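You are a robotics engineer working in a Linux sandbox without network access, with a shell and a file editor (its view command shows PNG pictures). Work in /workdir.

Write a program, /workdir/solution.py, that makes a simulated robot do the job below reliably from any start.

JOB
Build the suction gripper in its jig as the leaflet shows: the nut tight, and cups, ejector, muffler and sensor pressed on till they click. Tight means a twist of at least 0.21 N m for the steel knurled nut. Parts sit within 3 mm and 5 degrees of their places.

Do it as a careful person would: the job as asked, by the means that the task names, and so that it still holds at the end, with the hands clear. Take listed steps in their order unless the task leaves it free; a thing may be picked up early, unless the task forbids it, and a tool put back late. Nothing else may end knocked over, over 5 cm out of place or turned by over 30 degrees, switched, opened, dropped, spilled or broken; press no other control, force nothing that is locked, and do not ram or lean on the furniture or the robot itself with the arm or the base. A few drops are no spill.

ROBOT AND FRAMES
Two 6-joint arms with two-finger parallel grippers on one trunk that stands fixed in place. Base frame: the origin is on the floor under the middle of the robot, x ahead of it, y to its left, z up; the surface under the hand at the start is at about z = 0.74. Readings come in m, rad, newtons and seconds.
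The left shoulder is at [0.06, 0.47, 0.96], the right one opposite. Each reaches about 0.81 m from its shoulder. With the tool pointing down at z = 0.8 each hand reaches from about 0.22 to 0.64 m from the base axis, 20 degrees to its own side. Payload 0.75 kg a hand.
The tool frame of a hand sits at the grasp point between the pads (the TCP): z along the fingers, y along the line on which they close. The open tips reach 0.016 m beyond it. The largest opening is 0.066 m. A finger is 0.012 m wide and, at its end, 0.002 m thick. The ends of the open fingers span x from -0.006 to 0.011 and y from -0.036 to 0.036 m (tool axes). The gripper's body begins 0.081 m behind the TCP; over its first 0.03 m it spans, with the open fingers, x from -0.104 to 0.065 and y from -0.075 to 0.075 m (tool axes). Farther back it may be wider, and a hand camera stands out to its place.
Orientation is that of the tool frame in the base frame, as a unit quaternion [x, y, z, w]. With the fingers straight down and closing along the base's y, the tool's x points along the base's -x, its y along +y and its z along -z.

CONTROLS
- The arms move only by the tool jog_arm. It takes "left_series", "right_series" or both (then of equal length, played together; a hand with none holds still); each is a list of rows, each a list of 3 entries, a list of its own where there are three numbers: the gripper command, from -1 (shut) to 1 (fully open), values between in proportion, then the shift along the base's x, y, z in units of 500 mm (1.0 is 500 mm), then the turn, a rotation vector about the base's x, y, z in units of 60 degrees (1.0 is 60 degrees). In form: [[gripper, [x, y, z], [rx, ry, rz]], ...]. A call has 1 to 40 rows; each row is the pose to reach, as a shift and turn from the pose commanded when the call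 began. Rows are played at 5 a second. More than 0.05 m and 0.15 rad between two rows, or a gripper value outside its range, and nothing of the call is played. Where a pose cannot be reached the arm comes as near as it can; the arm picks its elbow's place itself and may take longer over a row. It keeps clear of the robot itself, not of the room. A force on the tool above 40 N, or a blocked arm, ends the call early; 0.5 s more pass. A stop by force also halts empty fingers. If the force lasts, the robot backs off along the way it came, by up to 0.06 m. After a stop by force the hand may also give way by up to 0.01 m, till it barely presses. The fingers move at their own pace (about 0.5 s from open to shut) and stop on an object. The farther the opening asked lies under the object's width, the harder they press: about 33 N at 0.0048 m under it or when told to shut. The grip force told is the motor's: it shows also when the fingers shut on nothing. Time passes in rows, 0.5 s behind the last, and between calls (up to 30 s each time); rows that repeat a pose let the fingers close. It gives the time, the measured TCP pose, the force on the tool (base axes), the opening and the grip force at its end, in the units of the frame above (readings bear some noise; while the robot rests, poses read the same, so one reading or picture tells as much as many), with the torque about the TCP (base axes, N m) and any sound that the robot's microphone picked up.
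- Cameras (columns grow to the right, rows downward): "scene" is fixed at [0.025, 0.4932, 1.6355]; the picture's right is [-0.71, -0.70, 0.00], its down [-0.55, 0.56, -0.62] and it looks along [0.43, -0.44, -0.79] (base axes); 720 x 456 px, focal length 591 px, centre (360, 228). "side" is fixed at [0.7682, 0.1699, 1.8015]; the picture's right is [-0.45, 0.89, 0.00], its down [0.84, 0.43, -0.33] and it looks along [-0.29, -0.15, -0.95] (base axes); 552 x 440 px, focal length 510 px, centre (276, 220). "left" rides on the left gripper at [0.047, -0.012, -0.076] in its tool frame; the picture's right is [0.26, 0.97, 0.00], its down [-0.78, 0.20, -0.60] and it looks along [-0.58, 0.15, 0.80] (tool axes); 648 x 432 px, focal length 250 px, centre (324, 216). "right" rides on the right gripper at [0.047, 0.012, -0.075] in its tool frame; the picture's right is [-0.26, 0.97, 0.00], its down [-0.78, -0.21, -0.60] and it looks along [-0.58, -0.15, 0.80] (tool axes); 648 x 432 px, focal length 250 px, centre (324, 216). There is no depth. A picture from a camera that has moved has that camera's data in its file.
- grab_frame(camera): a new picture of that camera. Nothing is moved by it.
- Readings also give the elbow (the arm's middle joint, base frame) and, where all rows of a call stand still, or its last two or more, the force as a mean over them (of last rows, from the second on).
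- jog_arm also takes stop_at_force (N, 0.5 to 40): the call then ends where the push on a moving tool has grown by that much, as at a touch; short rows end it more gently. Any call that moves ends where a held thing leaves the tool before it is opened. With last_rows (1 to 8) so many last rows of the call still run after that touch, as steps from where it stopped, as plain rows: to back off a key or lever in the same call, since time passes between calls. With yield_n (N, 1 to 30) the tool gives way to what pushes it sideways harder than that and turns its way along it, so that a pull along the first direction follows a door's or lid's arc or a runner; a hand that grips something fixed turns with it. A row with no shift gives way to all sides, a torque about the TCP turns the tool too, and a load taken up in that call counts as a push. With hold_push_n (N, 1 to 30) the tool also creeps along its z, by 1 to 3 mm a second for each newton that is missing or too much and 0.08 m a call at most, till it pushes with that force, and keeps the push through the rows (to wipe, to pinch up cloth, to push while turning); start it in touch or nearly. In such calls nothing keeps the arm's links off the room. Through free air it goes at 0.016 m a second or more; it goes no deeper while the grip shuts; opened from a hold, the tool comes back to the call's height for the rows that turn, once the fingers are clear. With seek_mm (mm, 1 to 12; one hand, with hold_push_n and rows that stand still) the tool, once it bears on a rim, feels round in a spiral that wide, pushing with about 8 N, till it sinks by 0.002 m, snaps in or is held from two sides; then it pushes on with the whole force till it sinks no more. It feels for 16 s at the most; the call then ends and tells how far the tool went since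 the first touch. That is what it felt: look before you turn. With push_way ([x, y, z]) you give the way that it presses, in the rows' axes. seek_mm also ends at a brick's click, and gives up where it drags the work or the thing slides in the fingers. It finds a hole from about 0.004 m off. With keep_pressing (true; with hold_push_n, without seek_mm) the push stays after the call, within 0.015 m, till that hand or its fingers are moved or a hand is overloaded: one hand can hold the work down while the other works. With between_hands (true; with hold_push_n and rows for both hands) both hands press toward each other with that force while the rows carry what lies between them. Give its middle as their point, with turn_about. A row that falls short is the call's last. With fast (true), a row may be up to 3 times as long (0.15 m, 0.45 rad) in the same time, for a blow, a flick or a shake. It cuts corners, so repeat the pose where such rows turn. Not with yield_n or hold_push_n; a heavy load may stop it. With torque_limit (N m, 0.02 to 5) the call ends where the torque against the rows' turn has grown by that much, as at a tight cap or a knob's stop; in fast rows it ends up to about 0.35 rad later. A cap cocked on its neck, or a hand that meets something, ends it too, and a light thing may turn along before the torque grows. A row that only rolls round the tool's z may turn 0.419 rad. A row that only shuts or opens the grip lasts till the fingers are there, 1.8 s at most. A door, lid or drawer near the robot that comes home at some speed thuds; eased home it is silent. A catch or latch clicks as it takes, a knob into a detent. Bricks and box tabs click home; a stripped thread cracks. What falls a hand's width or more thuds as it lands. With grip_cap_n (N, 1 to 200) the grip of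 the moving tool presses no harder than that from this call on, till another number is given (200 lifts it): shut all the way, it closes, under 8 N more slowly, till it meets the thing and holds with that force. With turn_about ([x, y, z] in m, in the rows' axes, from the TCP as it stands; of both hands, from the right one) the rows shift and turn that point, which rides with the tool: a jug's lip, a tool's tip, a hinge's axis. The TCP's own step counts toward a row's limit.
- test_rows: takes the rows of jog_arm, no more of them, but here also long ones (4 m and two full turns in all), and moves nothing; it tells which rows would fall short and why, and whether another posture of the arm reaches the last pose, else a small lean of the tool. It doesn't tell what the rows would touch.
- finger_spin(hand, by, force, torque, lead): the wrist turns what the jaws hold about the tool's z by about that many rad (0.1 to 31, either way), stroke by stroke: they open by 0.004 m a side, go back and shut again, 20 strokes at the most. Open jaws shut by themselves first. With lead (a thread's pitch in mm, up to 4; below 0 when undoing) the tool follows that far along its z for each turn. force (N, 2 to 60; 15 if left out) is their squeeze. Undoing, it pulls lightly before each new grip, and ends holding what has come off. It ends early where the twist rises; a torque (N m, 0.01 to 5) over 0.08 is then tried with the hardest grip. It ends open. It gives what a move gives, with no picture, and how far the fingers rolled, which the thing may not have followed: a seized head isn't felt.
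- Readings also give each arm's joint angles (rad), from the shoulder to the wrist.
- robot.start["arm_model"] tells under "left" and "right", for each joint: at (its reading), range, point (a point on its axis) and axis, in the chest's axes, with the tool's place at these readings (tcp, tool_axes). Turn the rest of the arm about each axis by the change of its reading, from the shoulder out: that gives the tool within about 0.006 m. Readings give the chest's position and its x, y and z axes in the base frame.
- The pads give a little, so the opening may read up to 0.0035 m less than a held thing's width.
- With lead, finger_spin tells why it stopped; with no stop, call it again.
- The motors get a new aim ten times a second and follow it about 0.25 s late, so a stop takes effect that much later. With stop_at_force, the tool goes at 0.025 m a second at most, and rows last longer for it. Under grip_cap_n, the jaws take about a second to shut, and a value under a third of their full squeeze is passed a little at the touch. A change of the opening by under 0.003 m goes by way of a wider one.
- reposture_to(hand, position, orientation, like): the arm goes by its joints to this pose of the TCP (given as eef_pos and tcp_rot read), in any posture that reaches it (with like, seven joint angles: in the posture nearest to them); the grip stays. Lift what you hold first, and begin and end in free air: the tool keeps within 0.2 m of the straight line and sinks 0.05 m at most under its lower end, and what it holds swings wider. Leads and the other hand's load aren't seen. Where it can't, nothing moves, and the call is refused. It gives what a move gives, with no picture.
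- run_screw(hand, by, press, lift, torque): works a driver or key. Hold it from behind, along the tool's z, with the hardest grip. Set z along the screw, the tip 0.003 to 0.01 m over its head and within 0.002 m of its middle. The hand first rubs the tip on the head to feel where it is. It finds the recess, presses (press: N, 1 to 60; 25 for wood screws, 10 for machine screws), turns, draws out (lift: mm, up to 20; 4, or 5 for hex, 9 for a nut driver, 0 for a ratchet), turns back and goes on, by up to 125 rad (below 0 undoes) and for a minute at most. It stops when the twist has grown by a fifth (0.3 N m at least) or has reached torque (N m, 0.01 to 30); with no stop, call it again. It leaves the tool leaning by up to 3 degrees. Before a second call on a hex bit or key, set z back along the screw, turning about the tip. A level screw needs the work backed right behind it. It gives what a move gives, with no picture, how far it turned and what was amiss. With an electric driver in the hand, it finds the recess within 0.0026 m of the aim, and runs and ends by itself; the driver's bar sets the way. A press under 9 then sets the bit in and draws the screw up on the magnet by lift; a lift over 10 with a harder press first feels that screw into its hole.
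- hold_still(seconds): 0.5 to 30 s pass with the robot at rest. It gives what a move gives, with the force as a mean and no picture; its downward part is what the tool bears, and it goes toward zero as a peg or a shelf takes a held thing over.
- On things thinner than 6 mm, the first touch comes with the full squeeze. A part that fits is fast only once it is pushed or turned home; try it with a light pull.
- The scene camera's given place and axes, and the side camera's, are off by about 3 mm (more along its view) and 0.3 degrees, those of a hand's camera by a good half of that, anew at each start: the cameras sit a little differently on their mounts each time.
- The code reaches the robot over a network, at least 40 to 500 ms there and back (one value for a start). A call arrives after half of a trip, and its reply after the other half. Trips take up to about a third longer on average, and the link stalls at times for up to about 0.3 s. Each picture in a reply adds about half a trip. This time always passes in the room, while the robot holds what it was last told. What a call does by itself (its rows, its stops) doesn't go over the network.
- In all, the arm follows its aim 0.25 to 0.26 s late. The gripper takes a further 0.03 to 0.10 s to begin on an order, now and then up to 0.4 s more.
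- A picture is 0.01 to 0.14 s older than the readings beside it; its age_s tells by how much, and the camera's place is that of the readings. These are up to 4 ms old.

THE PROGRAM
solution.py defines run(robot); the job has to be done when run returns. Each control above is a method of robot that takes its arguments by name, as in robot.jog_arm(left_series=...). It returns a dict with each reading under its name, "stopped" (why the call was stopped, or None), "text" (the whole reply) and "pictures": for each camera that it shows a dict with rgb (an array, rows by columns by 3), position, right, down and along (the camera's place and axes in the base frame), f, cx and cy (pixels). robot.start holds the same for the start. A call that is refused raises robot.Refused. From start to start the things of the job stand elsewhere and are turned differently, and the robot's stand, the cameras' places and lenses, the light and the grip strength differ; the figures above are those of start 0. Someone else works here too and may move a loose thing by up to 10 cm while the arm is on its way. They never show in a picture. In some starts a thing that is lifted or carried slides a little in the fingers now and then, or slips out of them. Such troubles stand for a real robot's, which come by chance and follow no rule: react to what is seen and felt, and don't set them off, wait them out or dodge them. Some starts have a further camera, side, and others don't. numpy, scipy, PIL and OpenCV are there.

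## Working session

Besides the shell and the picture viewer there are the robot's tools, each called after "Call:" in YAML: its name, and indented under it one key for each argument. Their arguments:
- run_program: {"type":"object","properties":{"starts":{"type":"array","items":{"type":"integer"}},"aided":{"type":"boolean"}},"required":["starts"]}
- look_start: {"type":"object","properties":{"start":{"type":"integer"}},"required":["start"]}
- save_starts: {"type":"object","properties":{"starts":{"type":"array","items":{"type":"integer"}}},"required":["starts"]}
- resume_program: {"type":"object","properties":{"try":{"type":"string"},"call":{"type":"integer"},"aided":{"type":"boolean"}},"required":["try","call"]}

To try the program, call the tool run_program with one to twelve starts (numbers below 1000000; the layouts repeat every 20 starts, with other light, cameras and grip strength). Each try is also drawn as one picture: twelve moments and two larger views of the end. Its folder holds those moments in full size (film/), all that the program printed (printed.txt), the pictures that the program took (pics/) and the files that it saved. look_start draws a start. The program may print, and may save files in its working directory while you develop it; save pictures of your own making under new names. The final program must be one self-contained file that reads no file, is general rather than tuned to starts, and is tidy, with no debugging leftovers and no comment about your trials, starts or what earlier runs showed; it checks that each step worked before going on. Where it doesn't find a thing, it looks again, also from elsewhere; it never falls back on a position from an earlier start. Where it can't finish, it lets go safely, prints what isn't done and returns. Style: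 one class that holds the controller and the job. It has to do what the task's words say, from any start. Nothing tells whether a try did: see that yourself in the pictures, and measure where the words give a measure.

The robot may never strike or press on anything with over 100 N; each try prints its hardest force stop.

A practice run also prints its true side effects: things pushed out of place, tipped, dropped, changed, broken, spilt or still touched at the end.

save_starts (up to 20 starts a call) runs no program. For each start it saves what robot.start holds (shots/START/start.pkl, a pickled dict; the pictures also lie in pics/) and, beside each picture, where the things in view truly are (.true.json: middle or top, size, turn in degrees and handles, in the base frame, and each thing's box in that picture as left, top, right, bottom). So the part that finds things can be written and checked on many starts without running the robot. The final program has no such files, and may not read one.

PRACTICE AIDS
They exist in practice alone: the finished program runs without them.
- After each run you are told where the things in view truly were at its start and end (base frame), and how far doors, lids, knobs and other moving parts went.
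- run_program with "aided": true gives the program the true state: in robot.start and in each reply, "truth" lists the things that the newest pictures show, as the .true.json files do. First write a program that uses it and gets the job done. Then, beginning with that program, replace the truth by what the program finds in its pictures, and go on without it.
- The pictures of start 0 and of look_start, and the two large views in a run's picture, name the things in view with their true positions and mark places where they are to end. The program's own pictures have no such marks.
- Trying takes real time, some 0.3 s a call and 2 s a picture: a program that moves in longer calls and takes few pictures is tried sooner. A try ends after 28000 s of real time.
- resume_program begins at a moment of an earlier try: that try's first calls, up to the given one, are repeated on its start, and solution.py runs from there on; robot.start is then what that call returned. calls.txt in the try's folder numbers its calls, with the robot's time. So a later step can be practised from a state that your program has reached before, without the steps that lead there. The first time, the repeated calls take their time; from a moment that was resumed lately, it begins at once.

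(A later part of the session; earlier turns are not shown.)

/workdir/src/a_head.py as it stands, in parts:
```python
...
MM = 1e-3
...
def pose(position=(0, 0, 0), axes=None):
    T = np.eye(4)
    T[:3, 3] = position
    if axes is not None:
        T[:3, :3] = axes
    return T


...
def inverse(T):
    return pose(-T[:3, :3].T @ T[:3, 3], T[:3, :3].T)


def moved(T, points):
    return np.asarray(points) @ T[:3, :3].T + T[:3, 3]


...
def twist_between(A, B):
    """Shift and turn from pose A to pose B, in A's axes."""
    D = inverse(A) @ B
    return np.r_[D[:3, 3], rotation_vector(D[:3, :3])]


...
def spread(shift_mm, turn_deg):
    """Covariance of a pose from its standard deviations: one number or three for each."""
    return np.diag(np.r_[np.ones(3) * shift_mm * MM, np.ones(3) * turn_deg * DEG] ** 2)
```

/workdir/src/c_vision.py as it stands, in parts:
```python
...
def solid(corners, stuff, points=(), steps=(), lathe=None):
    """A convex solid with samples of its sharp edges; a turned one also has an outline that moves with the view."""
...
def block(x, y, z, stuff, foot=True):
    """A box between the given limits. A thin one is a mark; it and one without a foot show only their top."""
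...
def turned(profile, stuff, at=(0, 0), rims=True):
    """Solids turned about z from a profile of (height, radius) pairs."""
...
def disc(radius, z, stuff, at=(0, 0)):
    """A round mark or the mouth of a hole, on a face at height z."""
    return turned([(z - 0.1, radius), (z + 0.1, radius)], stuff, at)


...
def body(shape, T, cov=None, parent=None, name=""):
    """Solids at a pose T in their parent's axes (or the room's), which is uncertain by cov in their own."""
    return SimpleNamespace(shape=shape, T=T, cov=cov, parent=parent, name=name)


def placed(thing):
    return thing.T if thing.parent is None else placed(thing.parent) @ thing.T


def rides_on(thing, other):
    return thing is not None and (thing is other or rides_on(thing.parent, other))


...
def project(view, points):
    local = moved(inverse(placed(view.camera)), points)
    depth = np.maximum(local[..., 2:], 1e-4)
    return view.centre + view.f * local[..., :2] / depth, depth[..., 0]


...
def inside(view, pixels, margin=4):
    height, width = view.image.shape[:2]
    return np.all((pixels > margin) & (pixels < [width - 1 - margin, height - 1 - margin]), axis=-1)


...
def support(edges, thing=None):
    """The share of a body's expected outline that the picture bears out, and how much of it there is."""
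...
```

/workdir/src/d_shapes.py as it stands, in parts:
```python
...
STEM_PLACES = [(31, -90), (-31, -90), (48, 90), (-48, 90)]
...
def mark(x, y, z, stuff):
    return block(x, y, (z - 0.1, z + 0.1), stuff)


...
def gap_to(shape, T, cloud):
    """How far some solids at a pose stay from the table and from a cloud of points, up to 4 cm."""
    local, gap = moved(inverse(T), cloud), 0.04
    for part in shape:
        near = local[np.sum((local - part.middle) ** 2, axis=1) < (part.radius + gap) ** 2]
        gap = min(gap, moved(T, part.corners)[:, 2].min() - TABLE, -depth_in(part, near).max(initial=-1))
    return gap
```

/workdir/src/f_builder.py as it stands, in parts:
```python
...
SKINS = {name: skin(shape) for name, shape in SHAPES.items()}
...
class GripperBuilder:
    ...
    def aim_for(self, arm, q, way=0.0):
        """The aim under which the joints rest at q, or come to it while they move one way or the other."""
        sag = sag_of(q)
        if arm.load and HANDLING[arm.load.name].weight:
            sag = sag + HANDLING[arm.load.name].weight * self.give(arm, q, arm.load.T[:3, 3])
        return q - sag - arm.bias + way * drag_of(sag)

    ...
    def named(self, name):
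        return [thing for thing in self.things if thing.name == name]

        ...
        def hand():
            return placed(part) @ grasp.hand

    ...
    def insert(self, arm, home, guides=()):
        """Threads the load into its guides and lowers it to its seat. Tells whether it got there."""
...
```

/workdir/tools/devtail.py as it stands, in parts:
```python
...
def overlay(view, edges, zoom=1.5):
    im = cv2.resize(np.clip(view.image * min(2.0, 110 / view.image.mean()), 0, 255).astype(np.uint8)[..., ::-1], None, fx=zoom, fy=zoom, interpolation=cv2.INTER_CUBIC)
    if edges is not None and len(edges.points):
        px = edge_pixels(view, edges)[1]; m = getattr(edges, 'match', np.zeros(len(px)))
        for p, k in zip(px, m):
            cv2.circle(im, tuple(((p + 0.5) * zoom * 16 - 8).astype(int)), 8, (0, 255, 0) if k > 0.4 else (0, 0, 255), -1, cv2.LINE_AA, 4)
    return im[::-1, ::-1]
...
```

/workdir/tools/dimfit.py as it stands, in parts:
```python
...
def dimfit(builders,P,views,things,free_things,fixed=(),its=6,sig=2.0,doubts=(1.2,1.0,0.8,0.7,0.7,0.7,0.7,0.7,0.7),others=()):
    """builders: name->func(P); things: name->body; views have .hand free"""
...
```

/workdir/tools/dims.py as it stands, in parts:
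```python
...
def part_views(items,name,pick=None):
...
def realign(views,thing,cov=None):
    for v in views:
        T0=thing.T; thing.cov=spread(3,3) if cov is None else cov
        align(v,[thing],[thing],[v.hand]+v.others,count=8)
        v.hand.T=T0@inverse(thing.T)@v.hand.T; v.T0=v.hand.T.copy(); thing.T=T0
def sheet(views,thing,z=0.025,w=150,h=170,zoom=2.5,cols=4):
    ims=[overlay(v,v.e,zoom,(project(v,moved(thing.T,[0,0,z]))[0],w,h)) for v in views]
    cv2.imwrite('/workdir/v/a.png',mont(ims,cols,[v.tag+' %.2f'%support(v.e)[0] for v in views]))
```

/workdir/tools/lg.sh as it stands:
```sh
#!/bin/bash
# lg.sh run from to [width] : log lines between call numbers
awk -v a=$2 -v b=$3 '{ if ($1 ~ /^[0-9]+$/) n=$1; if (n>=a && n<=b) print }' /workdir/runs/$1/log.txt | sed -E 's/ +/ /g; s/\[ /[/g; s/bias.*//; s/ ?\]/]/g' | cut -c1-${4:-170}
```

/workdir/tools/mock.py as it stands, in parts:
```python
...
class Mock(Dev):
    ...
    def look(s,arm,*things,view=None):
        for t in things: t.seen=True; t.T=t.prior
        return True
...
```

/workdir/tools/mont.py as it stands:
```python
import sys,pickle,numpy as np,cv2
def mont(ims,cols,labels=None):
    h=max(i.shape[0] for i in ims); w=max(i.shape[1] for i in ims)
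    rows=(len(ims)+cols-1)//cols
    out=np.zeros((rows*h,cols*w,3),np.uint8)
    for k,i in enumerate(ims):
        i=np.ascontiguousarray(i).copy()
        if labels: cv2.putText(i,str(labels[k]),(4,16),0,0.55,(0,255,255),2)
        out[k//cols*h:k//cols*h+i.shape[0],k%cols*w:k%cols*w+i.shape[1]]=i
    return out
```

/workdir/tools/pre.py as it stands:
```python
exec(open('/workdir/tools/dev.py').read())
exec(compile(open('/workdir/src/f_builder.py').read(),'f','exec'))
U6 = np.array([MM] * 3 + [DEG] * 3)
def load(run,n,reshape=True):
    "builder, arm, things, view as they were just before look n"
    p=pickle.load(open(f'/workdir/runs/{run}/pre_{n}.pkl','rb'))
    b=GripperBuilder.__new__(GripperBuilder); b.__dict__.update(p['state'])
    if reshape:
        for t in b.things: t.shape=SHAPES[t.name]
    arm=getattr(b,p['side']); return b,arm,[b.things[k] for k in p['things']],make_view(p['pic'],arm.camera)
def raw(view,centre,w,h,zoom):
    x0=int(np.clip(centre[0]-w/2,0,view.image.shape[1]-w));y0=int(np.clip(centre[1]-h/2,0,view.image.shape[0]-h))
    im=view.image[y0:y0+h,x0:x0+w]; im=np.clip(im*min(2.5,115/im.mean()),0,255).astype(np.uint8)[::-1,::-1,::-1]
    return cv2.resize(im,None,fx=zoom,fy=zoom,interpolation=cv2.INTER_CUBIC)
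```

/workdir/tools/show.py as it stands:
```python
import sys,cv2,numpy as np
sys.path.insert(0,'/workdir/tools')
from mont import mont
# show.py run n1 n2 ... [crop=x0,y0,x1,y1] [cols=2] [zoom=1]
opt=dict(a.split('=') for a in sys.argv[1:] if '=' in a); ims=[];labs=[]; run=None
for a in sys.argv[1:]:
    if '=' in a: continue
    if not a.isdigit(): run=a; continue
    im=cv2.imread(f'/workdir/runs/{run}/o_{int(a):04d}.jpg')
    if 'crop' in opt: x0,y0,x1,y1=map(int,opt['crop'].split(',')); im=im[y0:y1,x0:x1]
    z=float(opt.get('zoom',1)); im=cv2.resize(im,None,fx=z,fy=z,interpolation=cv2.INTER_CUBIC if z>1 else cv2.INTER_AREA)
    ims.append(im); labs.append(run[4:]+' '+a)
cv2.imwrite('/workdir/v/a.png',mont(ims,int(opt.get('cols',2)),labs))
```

```bash
cd /workdir; tools/lg.sh 023_start1 378 403 | grep -v "#"; python3 tools/show.py 023_start1 385 392 398 420 crop=230,120,750,520 cols=2 zoom=1.4
```

```text
379 travel left tcp [365.59 433.25 953.26] q [-0.14 -0.12 2.07 -0.01 1.19 -0.13] miss [1.59 0.85 2.26] t 687.0
380 travel right tcp [517.29 -331.94 840.56] q [0.35 0.39 1.92 -0.55 0.4 0.96] miss [0.07 -0.16 1.59] t 690.4
381 look right hand [1.76 -0.15 2.99 0.1 -0.22 -0.05] sup 0.94
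 sensor ok [0.93 0.75] v1.0 moved [-2.73 0.68 0.06 0.01 0.01 1.73] at [535.85 -333.66 740.07] 
382 glide right by [11.44 -0.69 -48.56] miss [-0.28 -0.73 0.76] qerr [-0. -3. 2. -2. 2. 4.] F [-2.0, -0.5, -1.7]
383 look right hand [-0.25 0. -0.42 0.04 -0.04 -0.02] sup 0.91
 sensor ok [0.91 0.68] v1.0 moved [-0.24 -0.31 0. 0.02 0.01 0.09] at [535.58 -333.94 740.07] 
384 glide right by [6.29 0.01 -21.29] miss [0.81 -0.33 0.03] qerr [0. 1. -0. -21. -1. 22.] F [5.0, 2.1, -1.8]
385 look right hand [-0.15 -0.01 -0.33 0.04 -0.02 -0.02] sup 0.69
 sensor ok [0.69 0.54] v1.0 moved [0.63 -0.02 -0. 0.02 0.01 -0.05] at [536.21 -334.03 740.06] 
386 jaws 0.0 -> 25.1 force 23.1
387 look right hand [0.01 0.03 0.16 0.05 -0.01 -0.03] sup 0.68
 sensor ok [0.68 0.51] v1.0 moved [-0.05 -0.07 0.04 0.03 0.01 -0.06] at [536.15 -334.09 740.1] 
388 glide right by [0. 0. 25.] miss [-0.03 0.04 -0.84] qerr [0. 2. 1. -7. -3. 7.] F [4.1, 2.7, -1.9]
389 glide right by [0. 0. 90.] miss [-1.35 -0.38 -0.65] qerr [-2. -2. 3. 12. 1. -15.] F [1.5, 0.1, -7.3]
391 glide right by [1.34 -1.74 -22.08] miss [0.18 -1.32 -0.01] qerr [-2. -4. 7. 1. -2. -3.] F [-3.6, -5.8, -2.3]
391 travel right tcp [517.69 -19.28 864.29] q [0.87 0.93 0.82 -0.39 1.07 1.] miss [0.18 -1.32 -0.01] t 710.0
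392 look right anch hand [-1.56 -0.86 -1.03 -0.04 0.22 0.15] sup 0.66
 sensor ok [0.87 0.8] v1.0 moved [-0.19 0.06 0.09 0.12 0.43 0.04] at [520.21 -20.25 838.9] 
393 glide right by [9.61 2.13 -36.63] miss [1.98 0.76 -0.77] qerr [-2. 9. -14. -0. 1. -4.] F [15.3, 18.0, 1.9]
394 look right anch hand [0.17 0.05 -0.31 0.21 0.04 -0.08] sup 0.66
 sensor ok [0.87 0.8] v1.0 moved [-0.07 0.05 0.01 0.08 0.15 0.04] at [531.45 -17.55 800.99] 
395 nudge [1.25 0.64 -0.81] -> [0.4 0.09 -0.04] want [-0. -11. 20. -0. -11. 6.] got [-1. -12. 21. -1. -13. 6.]
396 look right anch hand [-0.01 0.24 -0.08 0.1 0.03 -0.04] sup 0.67
 sensor ok [0.87 0.8] v1.0 moved [-0.03 0.03 0.02 0.06 -0.01 0.01] at [530.31 -17.96 801.11] 
398 look right anch hand [0.21 -0.35 -0.28 0.05 -0.1 0.08] sup 0.64
 sensor ok [0.86 0.79] v1.0 moved [-0.14 -0.04 0. -0.06 0.66 0.05] at [531.97 -16.44 800.89] 
 height 9.1 off [1.67 1.79 9.1 0.57 0.09 0.42] 
399 glide right by [-1.8 -1.45 1.41] miss [-0.18 -0.73 1.14] qerr [-1. -8. 12. 2. -7. 0.] F [-11.7, -14.7, -1.9]
400 look right anch hand [-0.07 0.25 0.3 -0.03 -0.07 0.02] sup 0.66
 sensor ok [0.86 0.8] v1.0 moved [-0.12 0.01 0.03 -0.01 0.28 -0.] at [529.91 -18.57 802.73] 
402 look right anch hand [0.22 -0.2 -0.42 -0.02 -0.09 0.02] sup 0.64
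 sensor ok [0.86 0.8] v1.0 moved [-0.03 0.01 0. 0.03 0.1 0.02] at [531.37 -16.68 800.86] 
 height 9.1 off [1.08 1.54 9.07 0.52 -0.5 0.32] 
403 glide right by [-0.92 -1.25 1.47] miss [-0.27 0.79 -0.01] qerr [-0. 4. -9. 7. 6. -10.] F [1.9, 1.9, -0.5]
```

View /workdir/v/a.png

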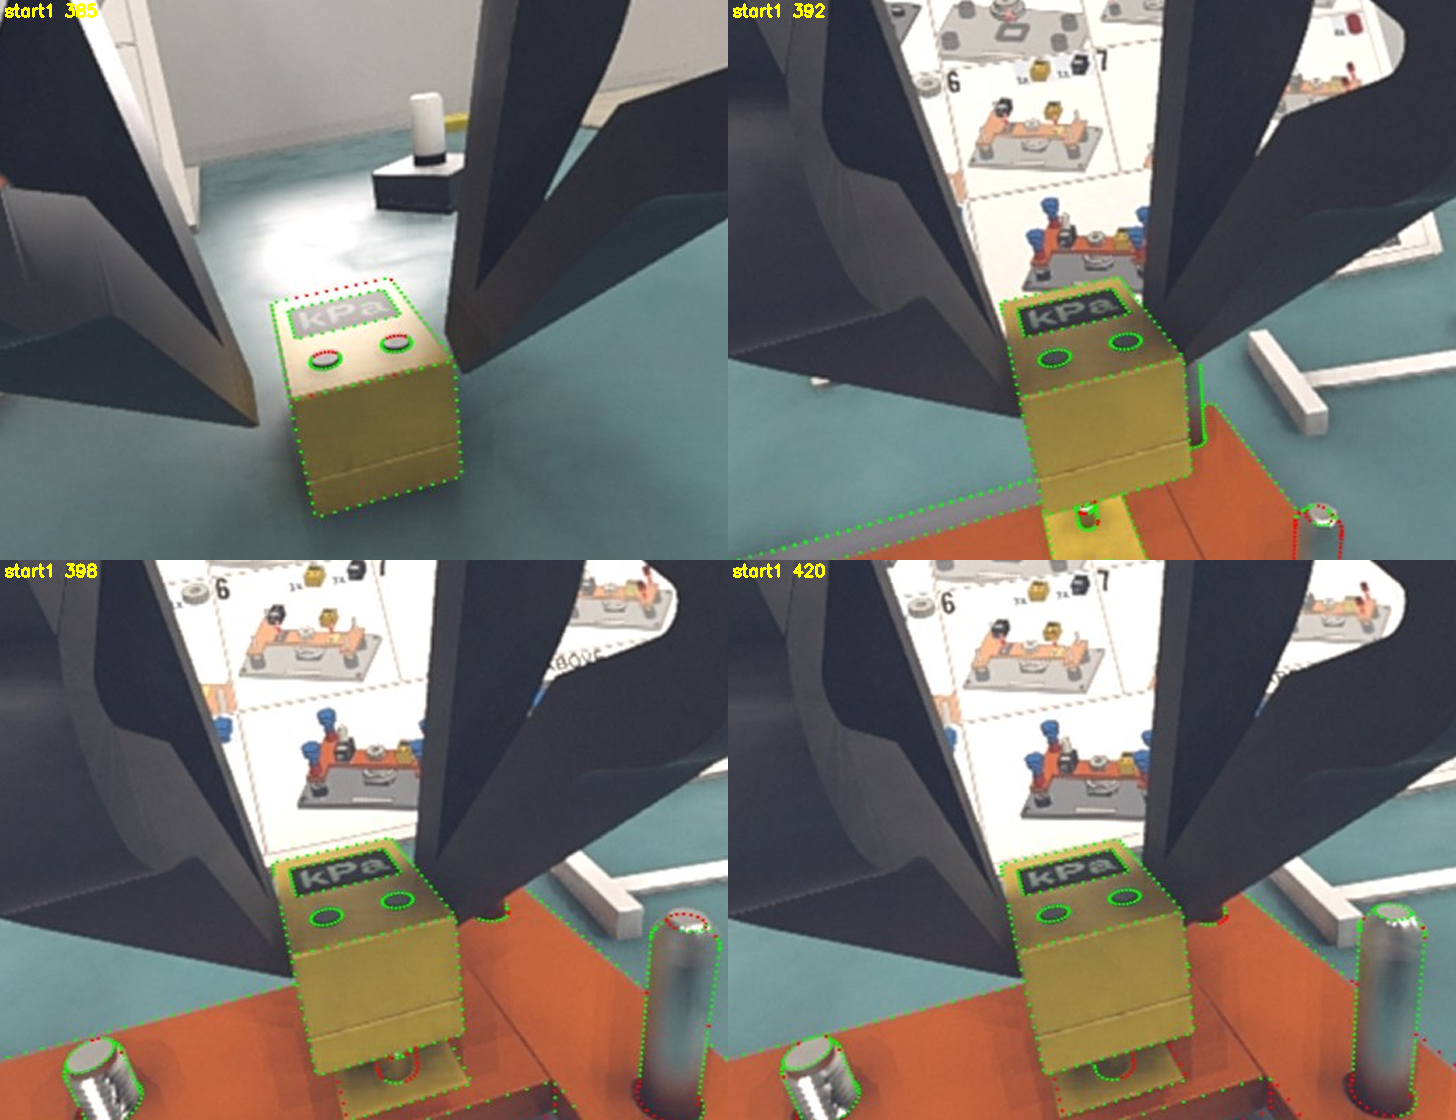

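```bash
cd /workdir; grep -E "^[0-9]+ look" runs/023_start1/log.txt | awk '$1>277 && $1<378 {printf "%s %s; ", $1,$3}'; cat > /tmp/t2.py <<'E'
exec(open('/workdir/tools/pre.py').read())
import sys; sys.path.insert(0,'/workdir/tools')
from mont import mont
ims=[];labs=[]
import glob,re
ns=sorted(int(re.search(r'pre_(\d+)',f).group(1)) for f in glob.glob('runs/023_start1/pre_*.pkl'))
for n in [n for n in ns if 279<n<400]:
    b,arm,th,view=load('023_start1',n); fr=b.named('frame')[0]
    for y in (-52,52):
        p,d=project(view,moved(placed(fr),np.array([0,y,11])*MM))
        if d<0.17 and inside(view,p,30): ims.append(raw(view,p,90,70,3)); labs.append(f'{n} y{y} {d*1e3:.0f}')
print(len(ims))
cv2.imwrite('v/a.png',mont(ims[:20],5,labs[:20]))
E
python3 /tmp/t2.py
```

```text
281 right; 283 right; 285 right; 287 right; 291 right; 293 right; 298 right; 300 right; 302 right; 305 right; 307 right; 312 right; 317 right; 319 right; 322 right; 325 right; 330 right; 336 right; 339 left; 341 left; 343 left; 346 left; 350 left; 352 left; 357 left; 361 left; 363 left; 376 left; 33
```

View /workdir/v/a.png

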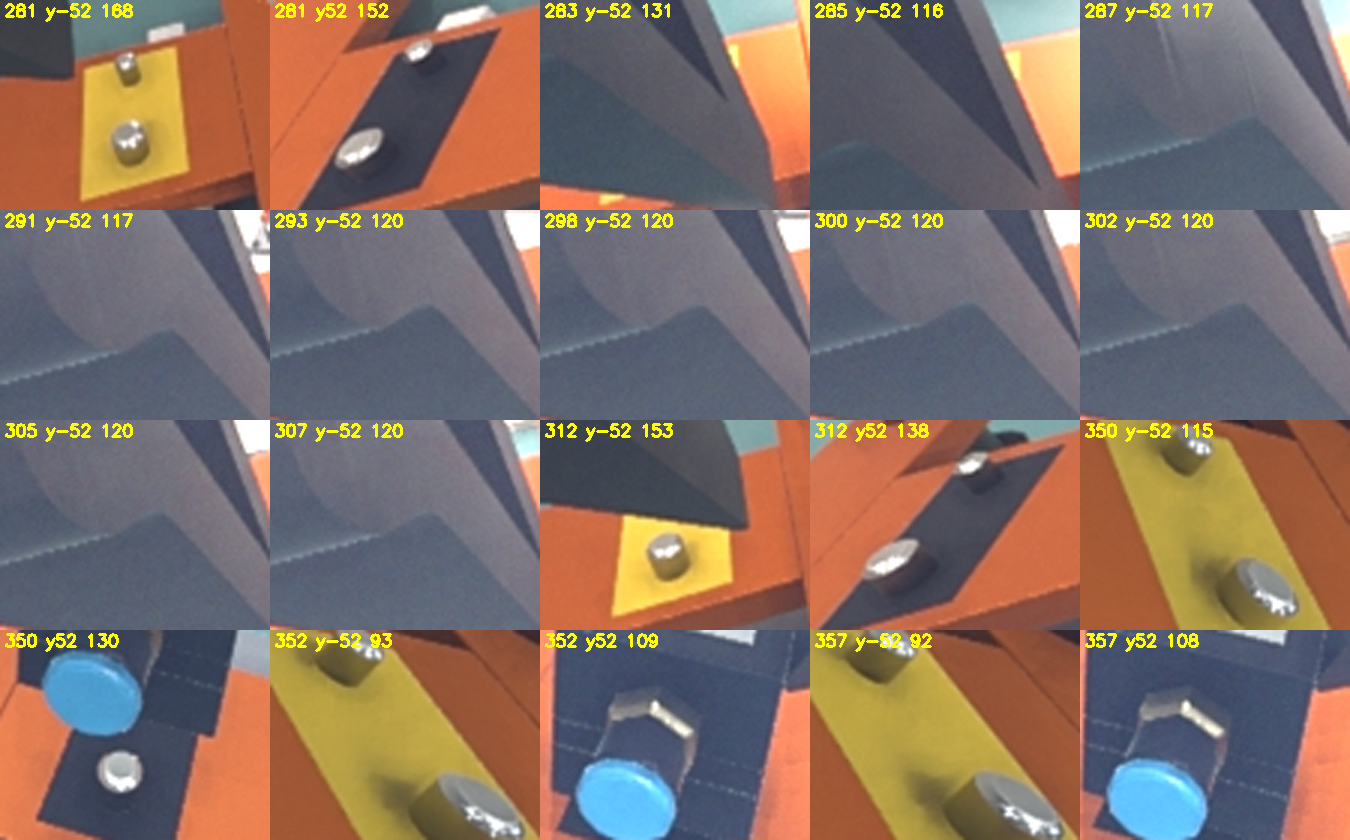

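```bash
cd /workdir; cat > /tmp/f4.py <<'E'
exec(open('/workdir/tools/dims.py').read())
items=[('023_start1',n) for n in (281,312,330,350,352,376,392,287)]+[('016_start12',n) for n in (209,211)]
import os
items=[i for i in items if os.path.exists(f'runs/{i[0]}/pre_{i[1]}.pkl')]
V=part_views(items,'frame')
def fr(P):
    h=P['h']
    shape = [block((-P['w'],P['w']), (-76, 76), (0, h), "orange"), block((-P['a'],P['a']), (P['a0'],P['a1']), (0, h), "orange"),
             block((-P['b'],P['b']), (-P['a1'], -P['a0']), (0, h), "orange")] + disc(5.4, h, "hole")
    for at in STEM_PLACES: shape += disc(P['rh'], h, "hole", at)
    for s,stuff in ((1,'black'),(-1,'yellow')):
        k=stuff[0]; y=s*P['y'+k]
        shape.append(mark((-P['px'],P['px']), (y - P['py'], y + P['py']), h, stuff))
        for j in '12':
            x,r,t=P['x'+k+j],P['r'+k+j],P['t'+k+j]
            shape += turned([(h, r), (t-1.2, r), (t, r - 1.2)], "steel", (x, y))
    return shape
P=dict(h=8,w=22,a=61,a0=76,a1=104,b=44,rh=4.5,px=18,py=11,yb=52,yy=52)
for k in 'by': P|={'x'+k+'1':-10,'x'+k+'2':11,'r'+k+'1':3.6,'r'+k+'2':2.6,'t'+k+'1':15,'t'+k+'2':15}
t=body(fr(P),pose((0,0,1.0)),name='frame')
for k in range(2):
    realign(V,t,spread(1.5,1)); P=dimfit({'frame':fr},P,V,{'f':t},[],its=8,fixed=('a1',))
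ims=[overlay(v,v.e,1.6,(project(v,moved(t.T,[0,-0.01,.01]))[0],440,200)) for v in V]
cv2.imwrite('/workdir/v/a.png',mont(ims[:6],2,[v.tag+' %.2f'%support(v.e)[0] for v in V]))
E
python3 /tmp/f4.py
```

```text
h=7.40(0.07) w=21.89(0.05) a=60.67(0.15) a0=76.24(0.06) b=43.86(0.09) rh=4.77(0.05) px=17.89(0.07) py=11.08(0.04) yb=52.21(0.11) yy=52.11(0.07) xb1=-9.77(0.15) xb2=11.90(0.28) rb1=3.50(0.07) rb2=2.04(0.17) tb1=14.63(0.19) tb2=14.08(0.34) xy1=-9.76(0.07) xy2=11.25(0.11) ry1=3.44(0.03) ry2=2.37(0.05) ty1=14.64(0.12) ty2=14.66(0.15)
h=7.40(0.07) w=21.88(0.05) a=60.66(0.15) a0=76.24(0.06) b=43.85(0.09) rh=4.77(0.05) px=17.88(0.07) py=11.08(0.04) yb=52.22(0.11) yy=52.12(0.07) xb1=-9.75(0.15) xb2=11.95(0.28) rb1=3.50(0.07) rb2=2.01(0.17) tb1=14.62(0.19) tb2=13.97(0.34) xy1=-9.75(0.07) xy2=11.26(0.10) ry1=3.44(0.03) ry2=2.37(0.05) ty1=14.64(0.12) ty2=14.65(0.15)
```

View /workdir/v/a.png

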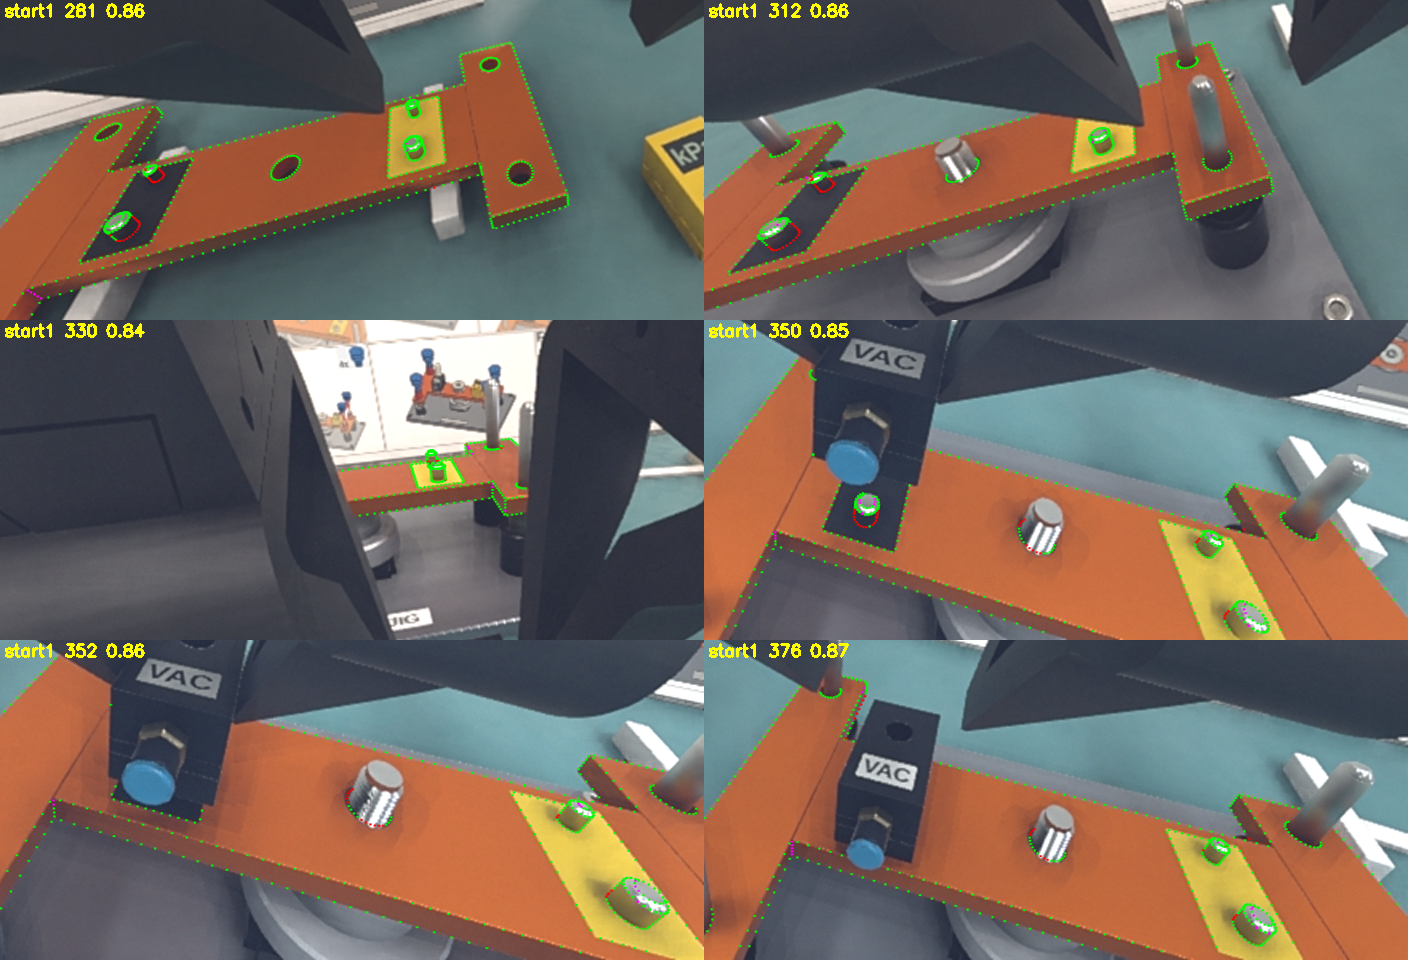

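```bash
cd /workdir; cat > /tmp/t3.py <<'E'
exec(open('/workdir/tools/pre.py').read())
for n in (398,402,410):
    try: b,arm,th,view=load('023_start1',n)
    except Exception: continue
    fr=b.named('frame')[0]; fr.cov=spread(1.5,1)
    b.look(arm,fr,*th,view=view)
    print(n,'frame',twist_between(pose((0,0,.044)),fr.T)/U6, 'sensor in frame',twist_between(pose((0,-.052,.008)),inverse(placed(fr))@placed(arm.load))/U6,'q',arm.q,'aim-q',(arm.aim-b.aim_for(arm,arm.q))*1e3)
    for t in b.things:
        if rides_on(t,b.jig):
            c=moved(placed(t),SKINS[t.name]); print('   ',t.name,(t.T[:3,3]*1e3).round(0),'fingers %.1f'%(gap_to(arm.hand.shape,arm.hand.T,c)*1e3),'bulk',[round(gap_to([p],arm.hand.T,c)*1e3,1) for p in arm.bulk])
E
python3 /tmp/t3.py; python3 - <<'E'
import sys; sys.path.insert(0,'/workdir/tools')
import glob; print(glob.glob('/workdir/runs/023_start1/film/*'))
E
```

```text
398 frame [-0.463  0.965  0.03   0.29   0.171  0.406] sensor in frame [ 1.696  1.099  8.854  0.402  0.253 -0.279] q [ 0.86   1.004  0.812 -0.418  0.985  1.035] aim-q [ 0.4   38.033  8.083 -2.388 -3.049 11.096]
    jig [531.  34. 740.] fingers 40.0 bulk [40.0, 40.0, 40.0, 40.0]
    frame [-0.  1. 44.] fingers 12.0 bulk [40.0, 40.0, 40.0, 40.0]
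    flange [ 0. -0. 10.] fingers 25.4 bulk [40.0, 40.0, 40.0, 40.0]
    ejector [ 1. 52.  7.] fingers 40.0 bulk [40.0, 40.0, 40.0, 40.0]
    stem [ 31. -90.  22.] fingers 25.6 bulk [40.0, 40.0, 40.0, 40.0]
    stem [-31. -90.  22.] fingers 14.3 bulk [40.0, 40.0, 40.0, 40.0]
    stem [48. 90. 22.] fingers 40.0 bulk [40.0, 40.0, 40.0, 40.0]
    stem [-47.  90.  21.] fingers 40.0 bulk [40.0, 40.0, 40.0, 40.0]
402 frame [ 0.702  0.474 -1.061  0.053  0.083 -0.164] sensor in frame [ 0.429  1.304  9.657  0.573 -0.278  0.173] q [ 0.865  0.997  0.832 -0.44   0.972  1.057] aim-q [-2.071 37.594  7.47   4.772 -7.314  3.964]
    jig [531.  34. 740.] fingers 40.0 bulk [40.0, 40.0, 40.0, 40.0]
    frame [ 1.  0. 43.] fingers 12.7 bulk [40.0, 40.0, 40.0, 40.0]
    flange [ 0. -0. 10.] fingers 25.4 bulk [40.0, 40.0, 40.0, 40.0]
    ejector [ 1. 52.  7.] fingers 40.0 bulk [40.0, 40.0, 40.0, 40.0]
    stem [ 31. -90.  22.] fingers 25.7 bulk [40.0, 40.0, 40.0, 40.0]
    stem [-31. -90.  22.] fingers 13.3 bulk [40.0, 40.0, 40.0, 40.0]
    stem [48. 90. 22.] fingers 40.0 bulk [40.0, 40.0, 40.0, 40.0]
    stem [-47.  90.  21.] fingers 40.0 bulk [40.0, 40.0, 40.0, 40.0]
410 frame [-0.139  1.06  -0.117  0.376 -0.089  0.377] sensor in frame [ 2.19   1.5    8.769 -0.068  0.367 -0.217] q [ 0.866  1.003  0.824 -0.45   0.97   1.059] aim-q [-0.87  34.63  10.55   6.074 -1.384  7.185]
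    jig [531.  34. 740.] fingers 40.0 bulk [40.0, 40.0, 40.0, 40.0]
    frame [-0.  1. 44.] fingers 11.6 bulk [40.0, 40.0, 40.0, 40.0]
    flange [ 0. -0. 10.] fingers 25.6 bulk [40.0, 40.0, 40.0, 40.0]
    ejector [ 1. 52.  7.] fingers 40.0 bulk [40.0, 40.0, 40.0, 40.0]
    stem [ 31. -90.  22.] fingers 26.0 bulk [40.0, 40.0, 40.0, 40.0]
    stem [-31. -90.  22.] fingers 13.9 bulk [40.0, 40.0, 40.0, 40.0]
    stem [48. 90. 22.] fingers 40.0 bulk [40.0, 40.0, 40.0, 40.0]
    stem [-47.  90.  21.] fingers 40.0 bulk [40.0, 40.0, 40.0, 40.0]
['/workdir/runs/023_start1/film/03_104s.png', '/workdir/runs/023_start1/film/04_136s.png', '/workdir/runs/023_start1/film/01_28s.png', '/workdir/runs/023_start1/film/00_0s.png', '/workdir/runs/023_start1/film/06_238s.png', '/workdir/runs/023_start1/film/10_720s.png', '/workdir/runs/023_start1/film/07_336s.png', '/workdir/runs/023_start1/film/08_421s.png', '/workdir/runs/023_start1/film/09_522s.png', '/workdir/runs/023_start1/film/02_77s.png', '/workdir/runs/023_start1/film/11_760s.png', '/workdir/runs/023_start1/film/05_192s.png']
```

```bash
cd /workdir; for r in 3 12 1; do grep -E "^route|jaws 0.0" runs/023_start$r/log.txt | awk '/route/{n=$2" "$3} /jaws/{printf "%s %s (%s N); ", n,$5,$7}'; echo; done; cat > /tmp/f5.py <<'E'
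exec(open('/workdir/tools/dims.py').read())
items=[('023_start1',n) for n in (381,383,385,387,392,394,398)]
V=part_views(items,'sensor')
def se(P):
    h=P['h']
    return ([block((-P['x'],P['x']), (-P['y'],P['y']), (0,h), "yellow"), mark((P['d0'],P['d1']), (-P['dy'],P['dy']), h, "black")]
            + disc(P['br'], h+P['bz'], "hole", (P['bx'],P['by'])) + disc(P['br'], h+P['bz'], "hole", (P['bx'],-P['by'])))
P=dict(x=18,y=13,h=23.7,d0=0,d1=12.7,dy=10,br=2.6,bz=.3,bx=-9.9,by=6.1)
t=body(se(P),pose((0,0,1.0)),name='sensor')
for k in range(2):
    realign(V,t); P=dimfit({'sensor':se},P,V,{'f':t},[],its=8,fixed=('y',))
items=[('023_start1',n) for n in (317,319,322,325,330,336,339,341,343,346,350,352,376)]
V=part_views(items,'ejector')
def ej(P):
    h=P['h']
    return ([block((-P['x'],P['x']), (-P['y'],P['y']), (0,h), "black"), mark((P['d0'],P['d1']), (-P['dy'],P['dy']), h, "white"),
     solid([(x,P['fr']*np.cos(a),P['fz']+P['fr']*np.sin(a)) for x in (-P['fx'],-P['x']) for a in np.arange(12)*np.pi/6],'finger')]
     +disc(P['pr'],h,'hole',(P['px'],0)))
P=dict(x=19,y=12,h=25,d0=-15.2,d1=-6.6,dy=8.5,pr=4,px=6.5,fr=5.5,fz=16,fx=31)
t=body(ej(P),pose((0,0,1.0)),name='ejector')
for k in range(2):
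    realign(V,t,spread(1.5,1.5)); P=dimfit({'ejector':ej},P,V,{'f':t},[],its=8,fixed=('y','fr','fz','fx'))
sheet(V[:12],t,z=0.012,w=130,h=130,zoom=2.4,cols=4)
E
python3 /tmp/f5.py; grep -A1 ejector shots/0/pics/000_scene.true.json | grep -o '"black vacuum ejector[^}]*'
```

```text
left flange 39.0 (26.0 N); left stem 14.6 (25.8 N); right stem 14.5 (25.8 N); left stem 14.8 (26.0 N); right stem 14.8 (26.0 N); 
right flange 38.5 (30.7 N); 
left flange 39.1 (23.0 N); left stem 14.8 (22.7 N); right stem 14.5 (22.6 N); left stem 14.5 (22.6 N); right stem 14.6 (22.6 N); left stem 14.7 (23.1 N); left stem 14.5 (23.4 N); right frame 27.8 (22.7 N); right ejector 23.0 (23.1 N); left ejector 23.1 (22.8 N); right sensor 25.1 (23.1 N); 
x=17.80(0.17) h=24.01(0.15) d0=0.08(0.14) d1=12.70(0.17) dy=10.01(0.06) br=2.74(0.05) bz=0.20(0.22) bx=-9.53(0.35) by=6.10(0.07)
x=17.77(0.17) h=24.04(0.15) d0=0.09(0.14) d1=12.69(0.17) dy=10.01(0.06) br=2.74(0.05) bz=0.18(0.22) bx=-9.48(0.35) by=6.10(0.07)
x=19.06(0.09) h=25.05(0.19) d0=-15.30(0.17) d1=-6.76(0.15) dy=8.29(0.04) pr=5.21(0.07) px=6.14(0.13)
x=19.07(0.09) h=25.05(0.19) d0=-15.34(0.17) d1=-6.79(0.15) dy=8.28(0.04) pr=5.22(0.07) px=6.13(0.13)
"black vacuum ejector", "centre": [0.464, -0.295, 0.752], "size": [0.024, 0.05, 0.025], "yaw": -112.0, "tilt": 0, "foot_top_z": [0.74, 0.765], "box": [469, 147, 490, 170]
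```

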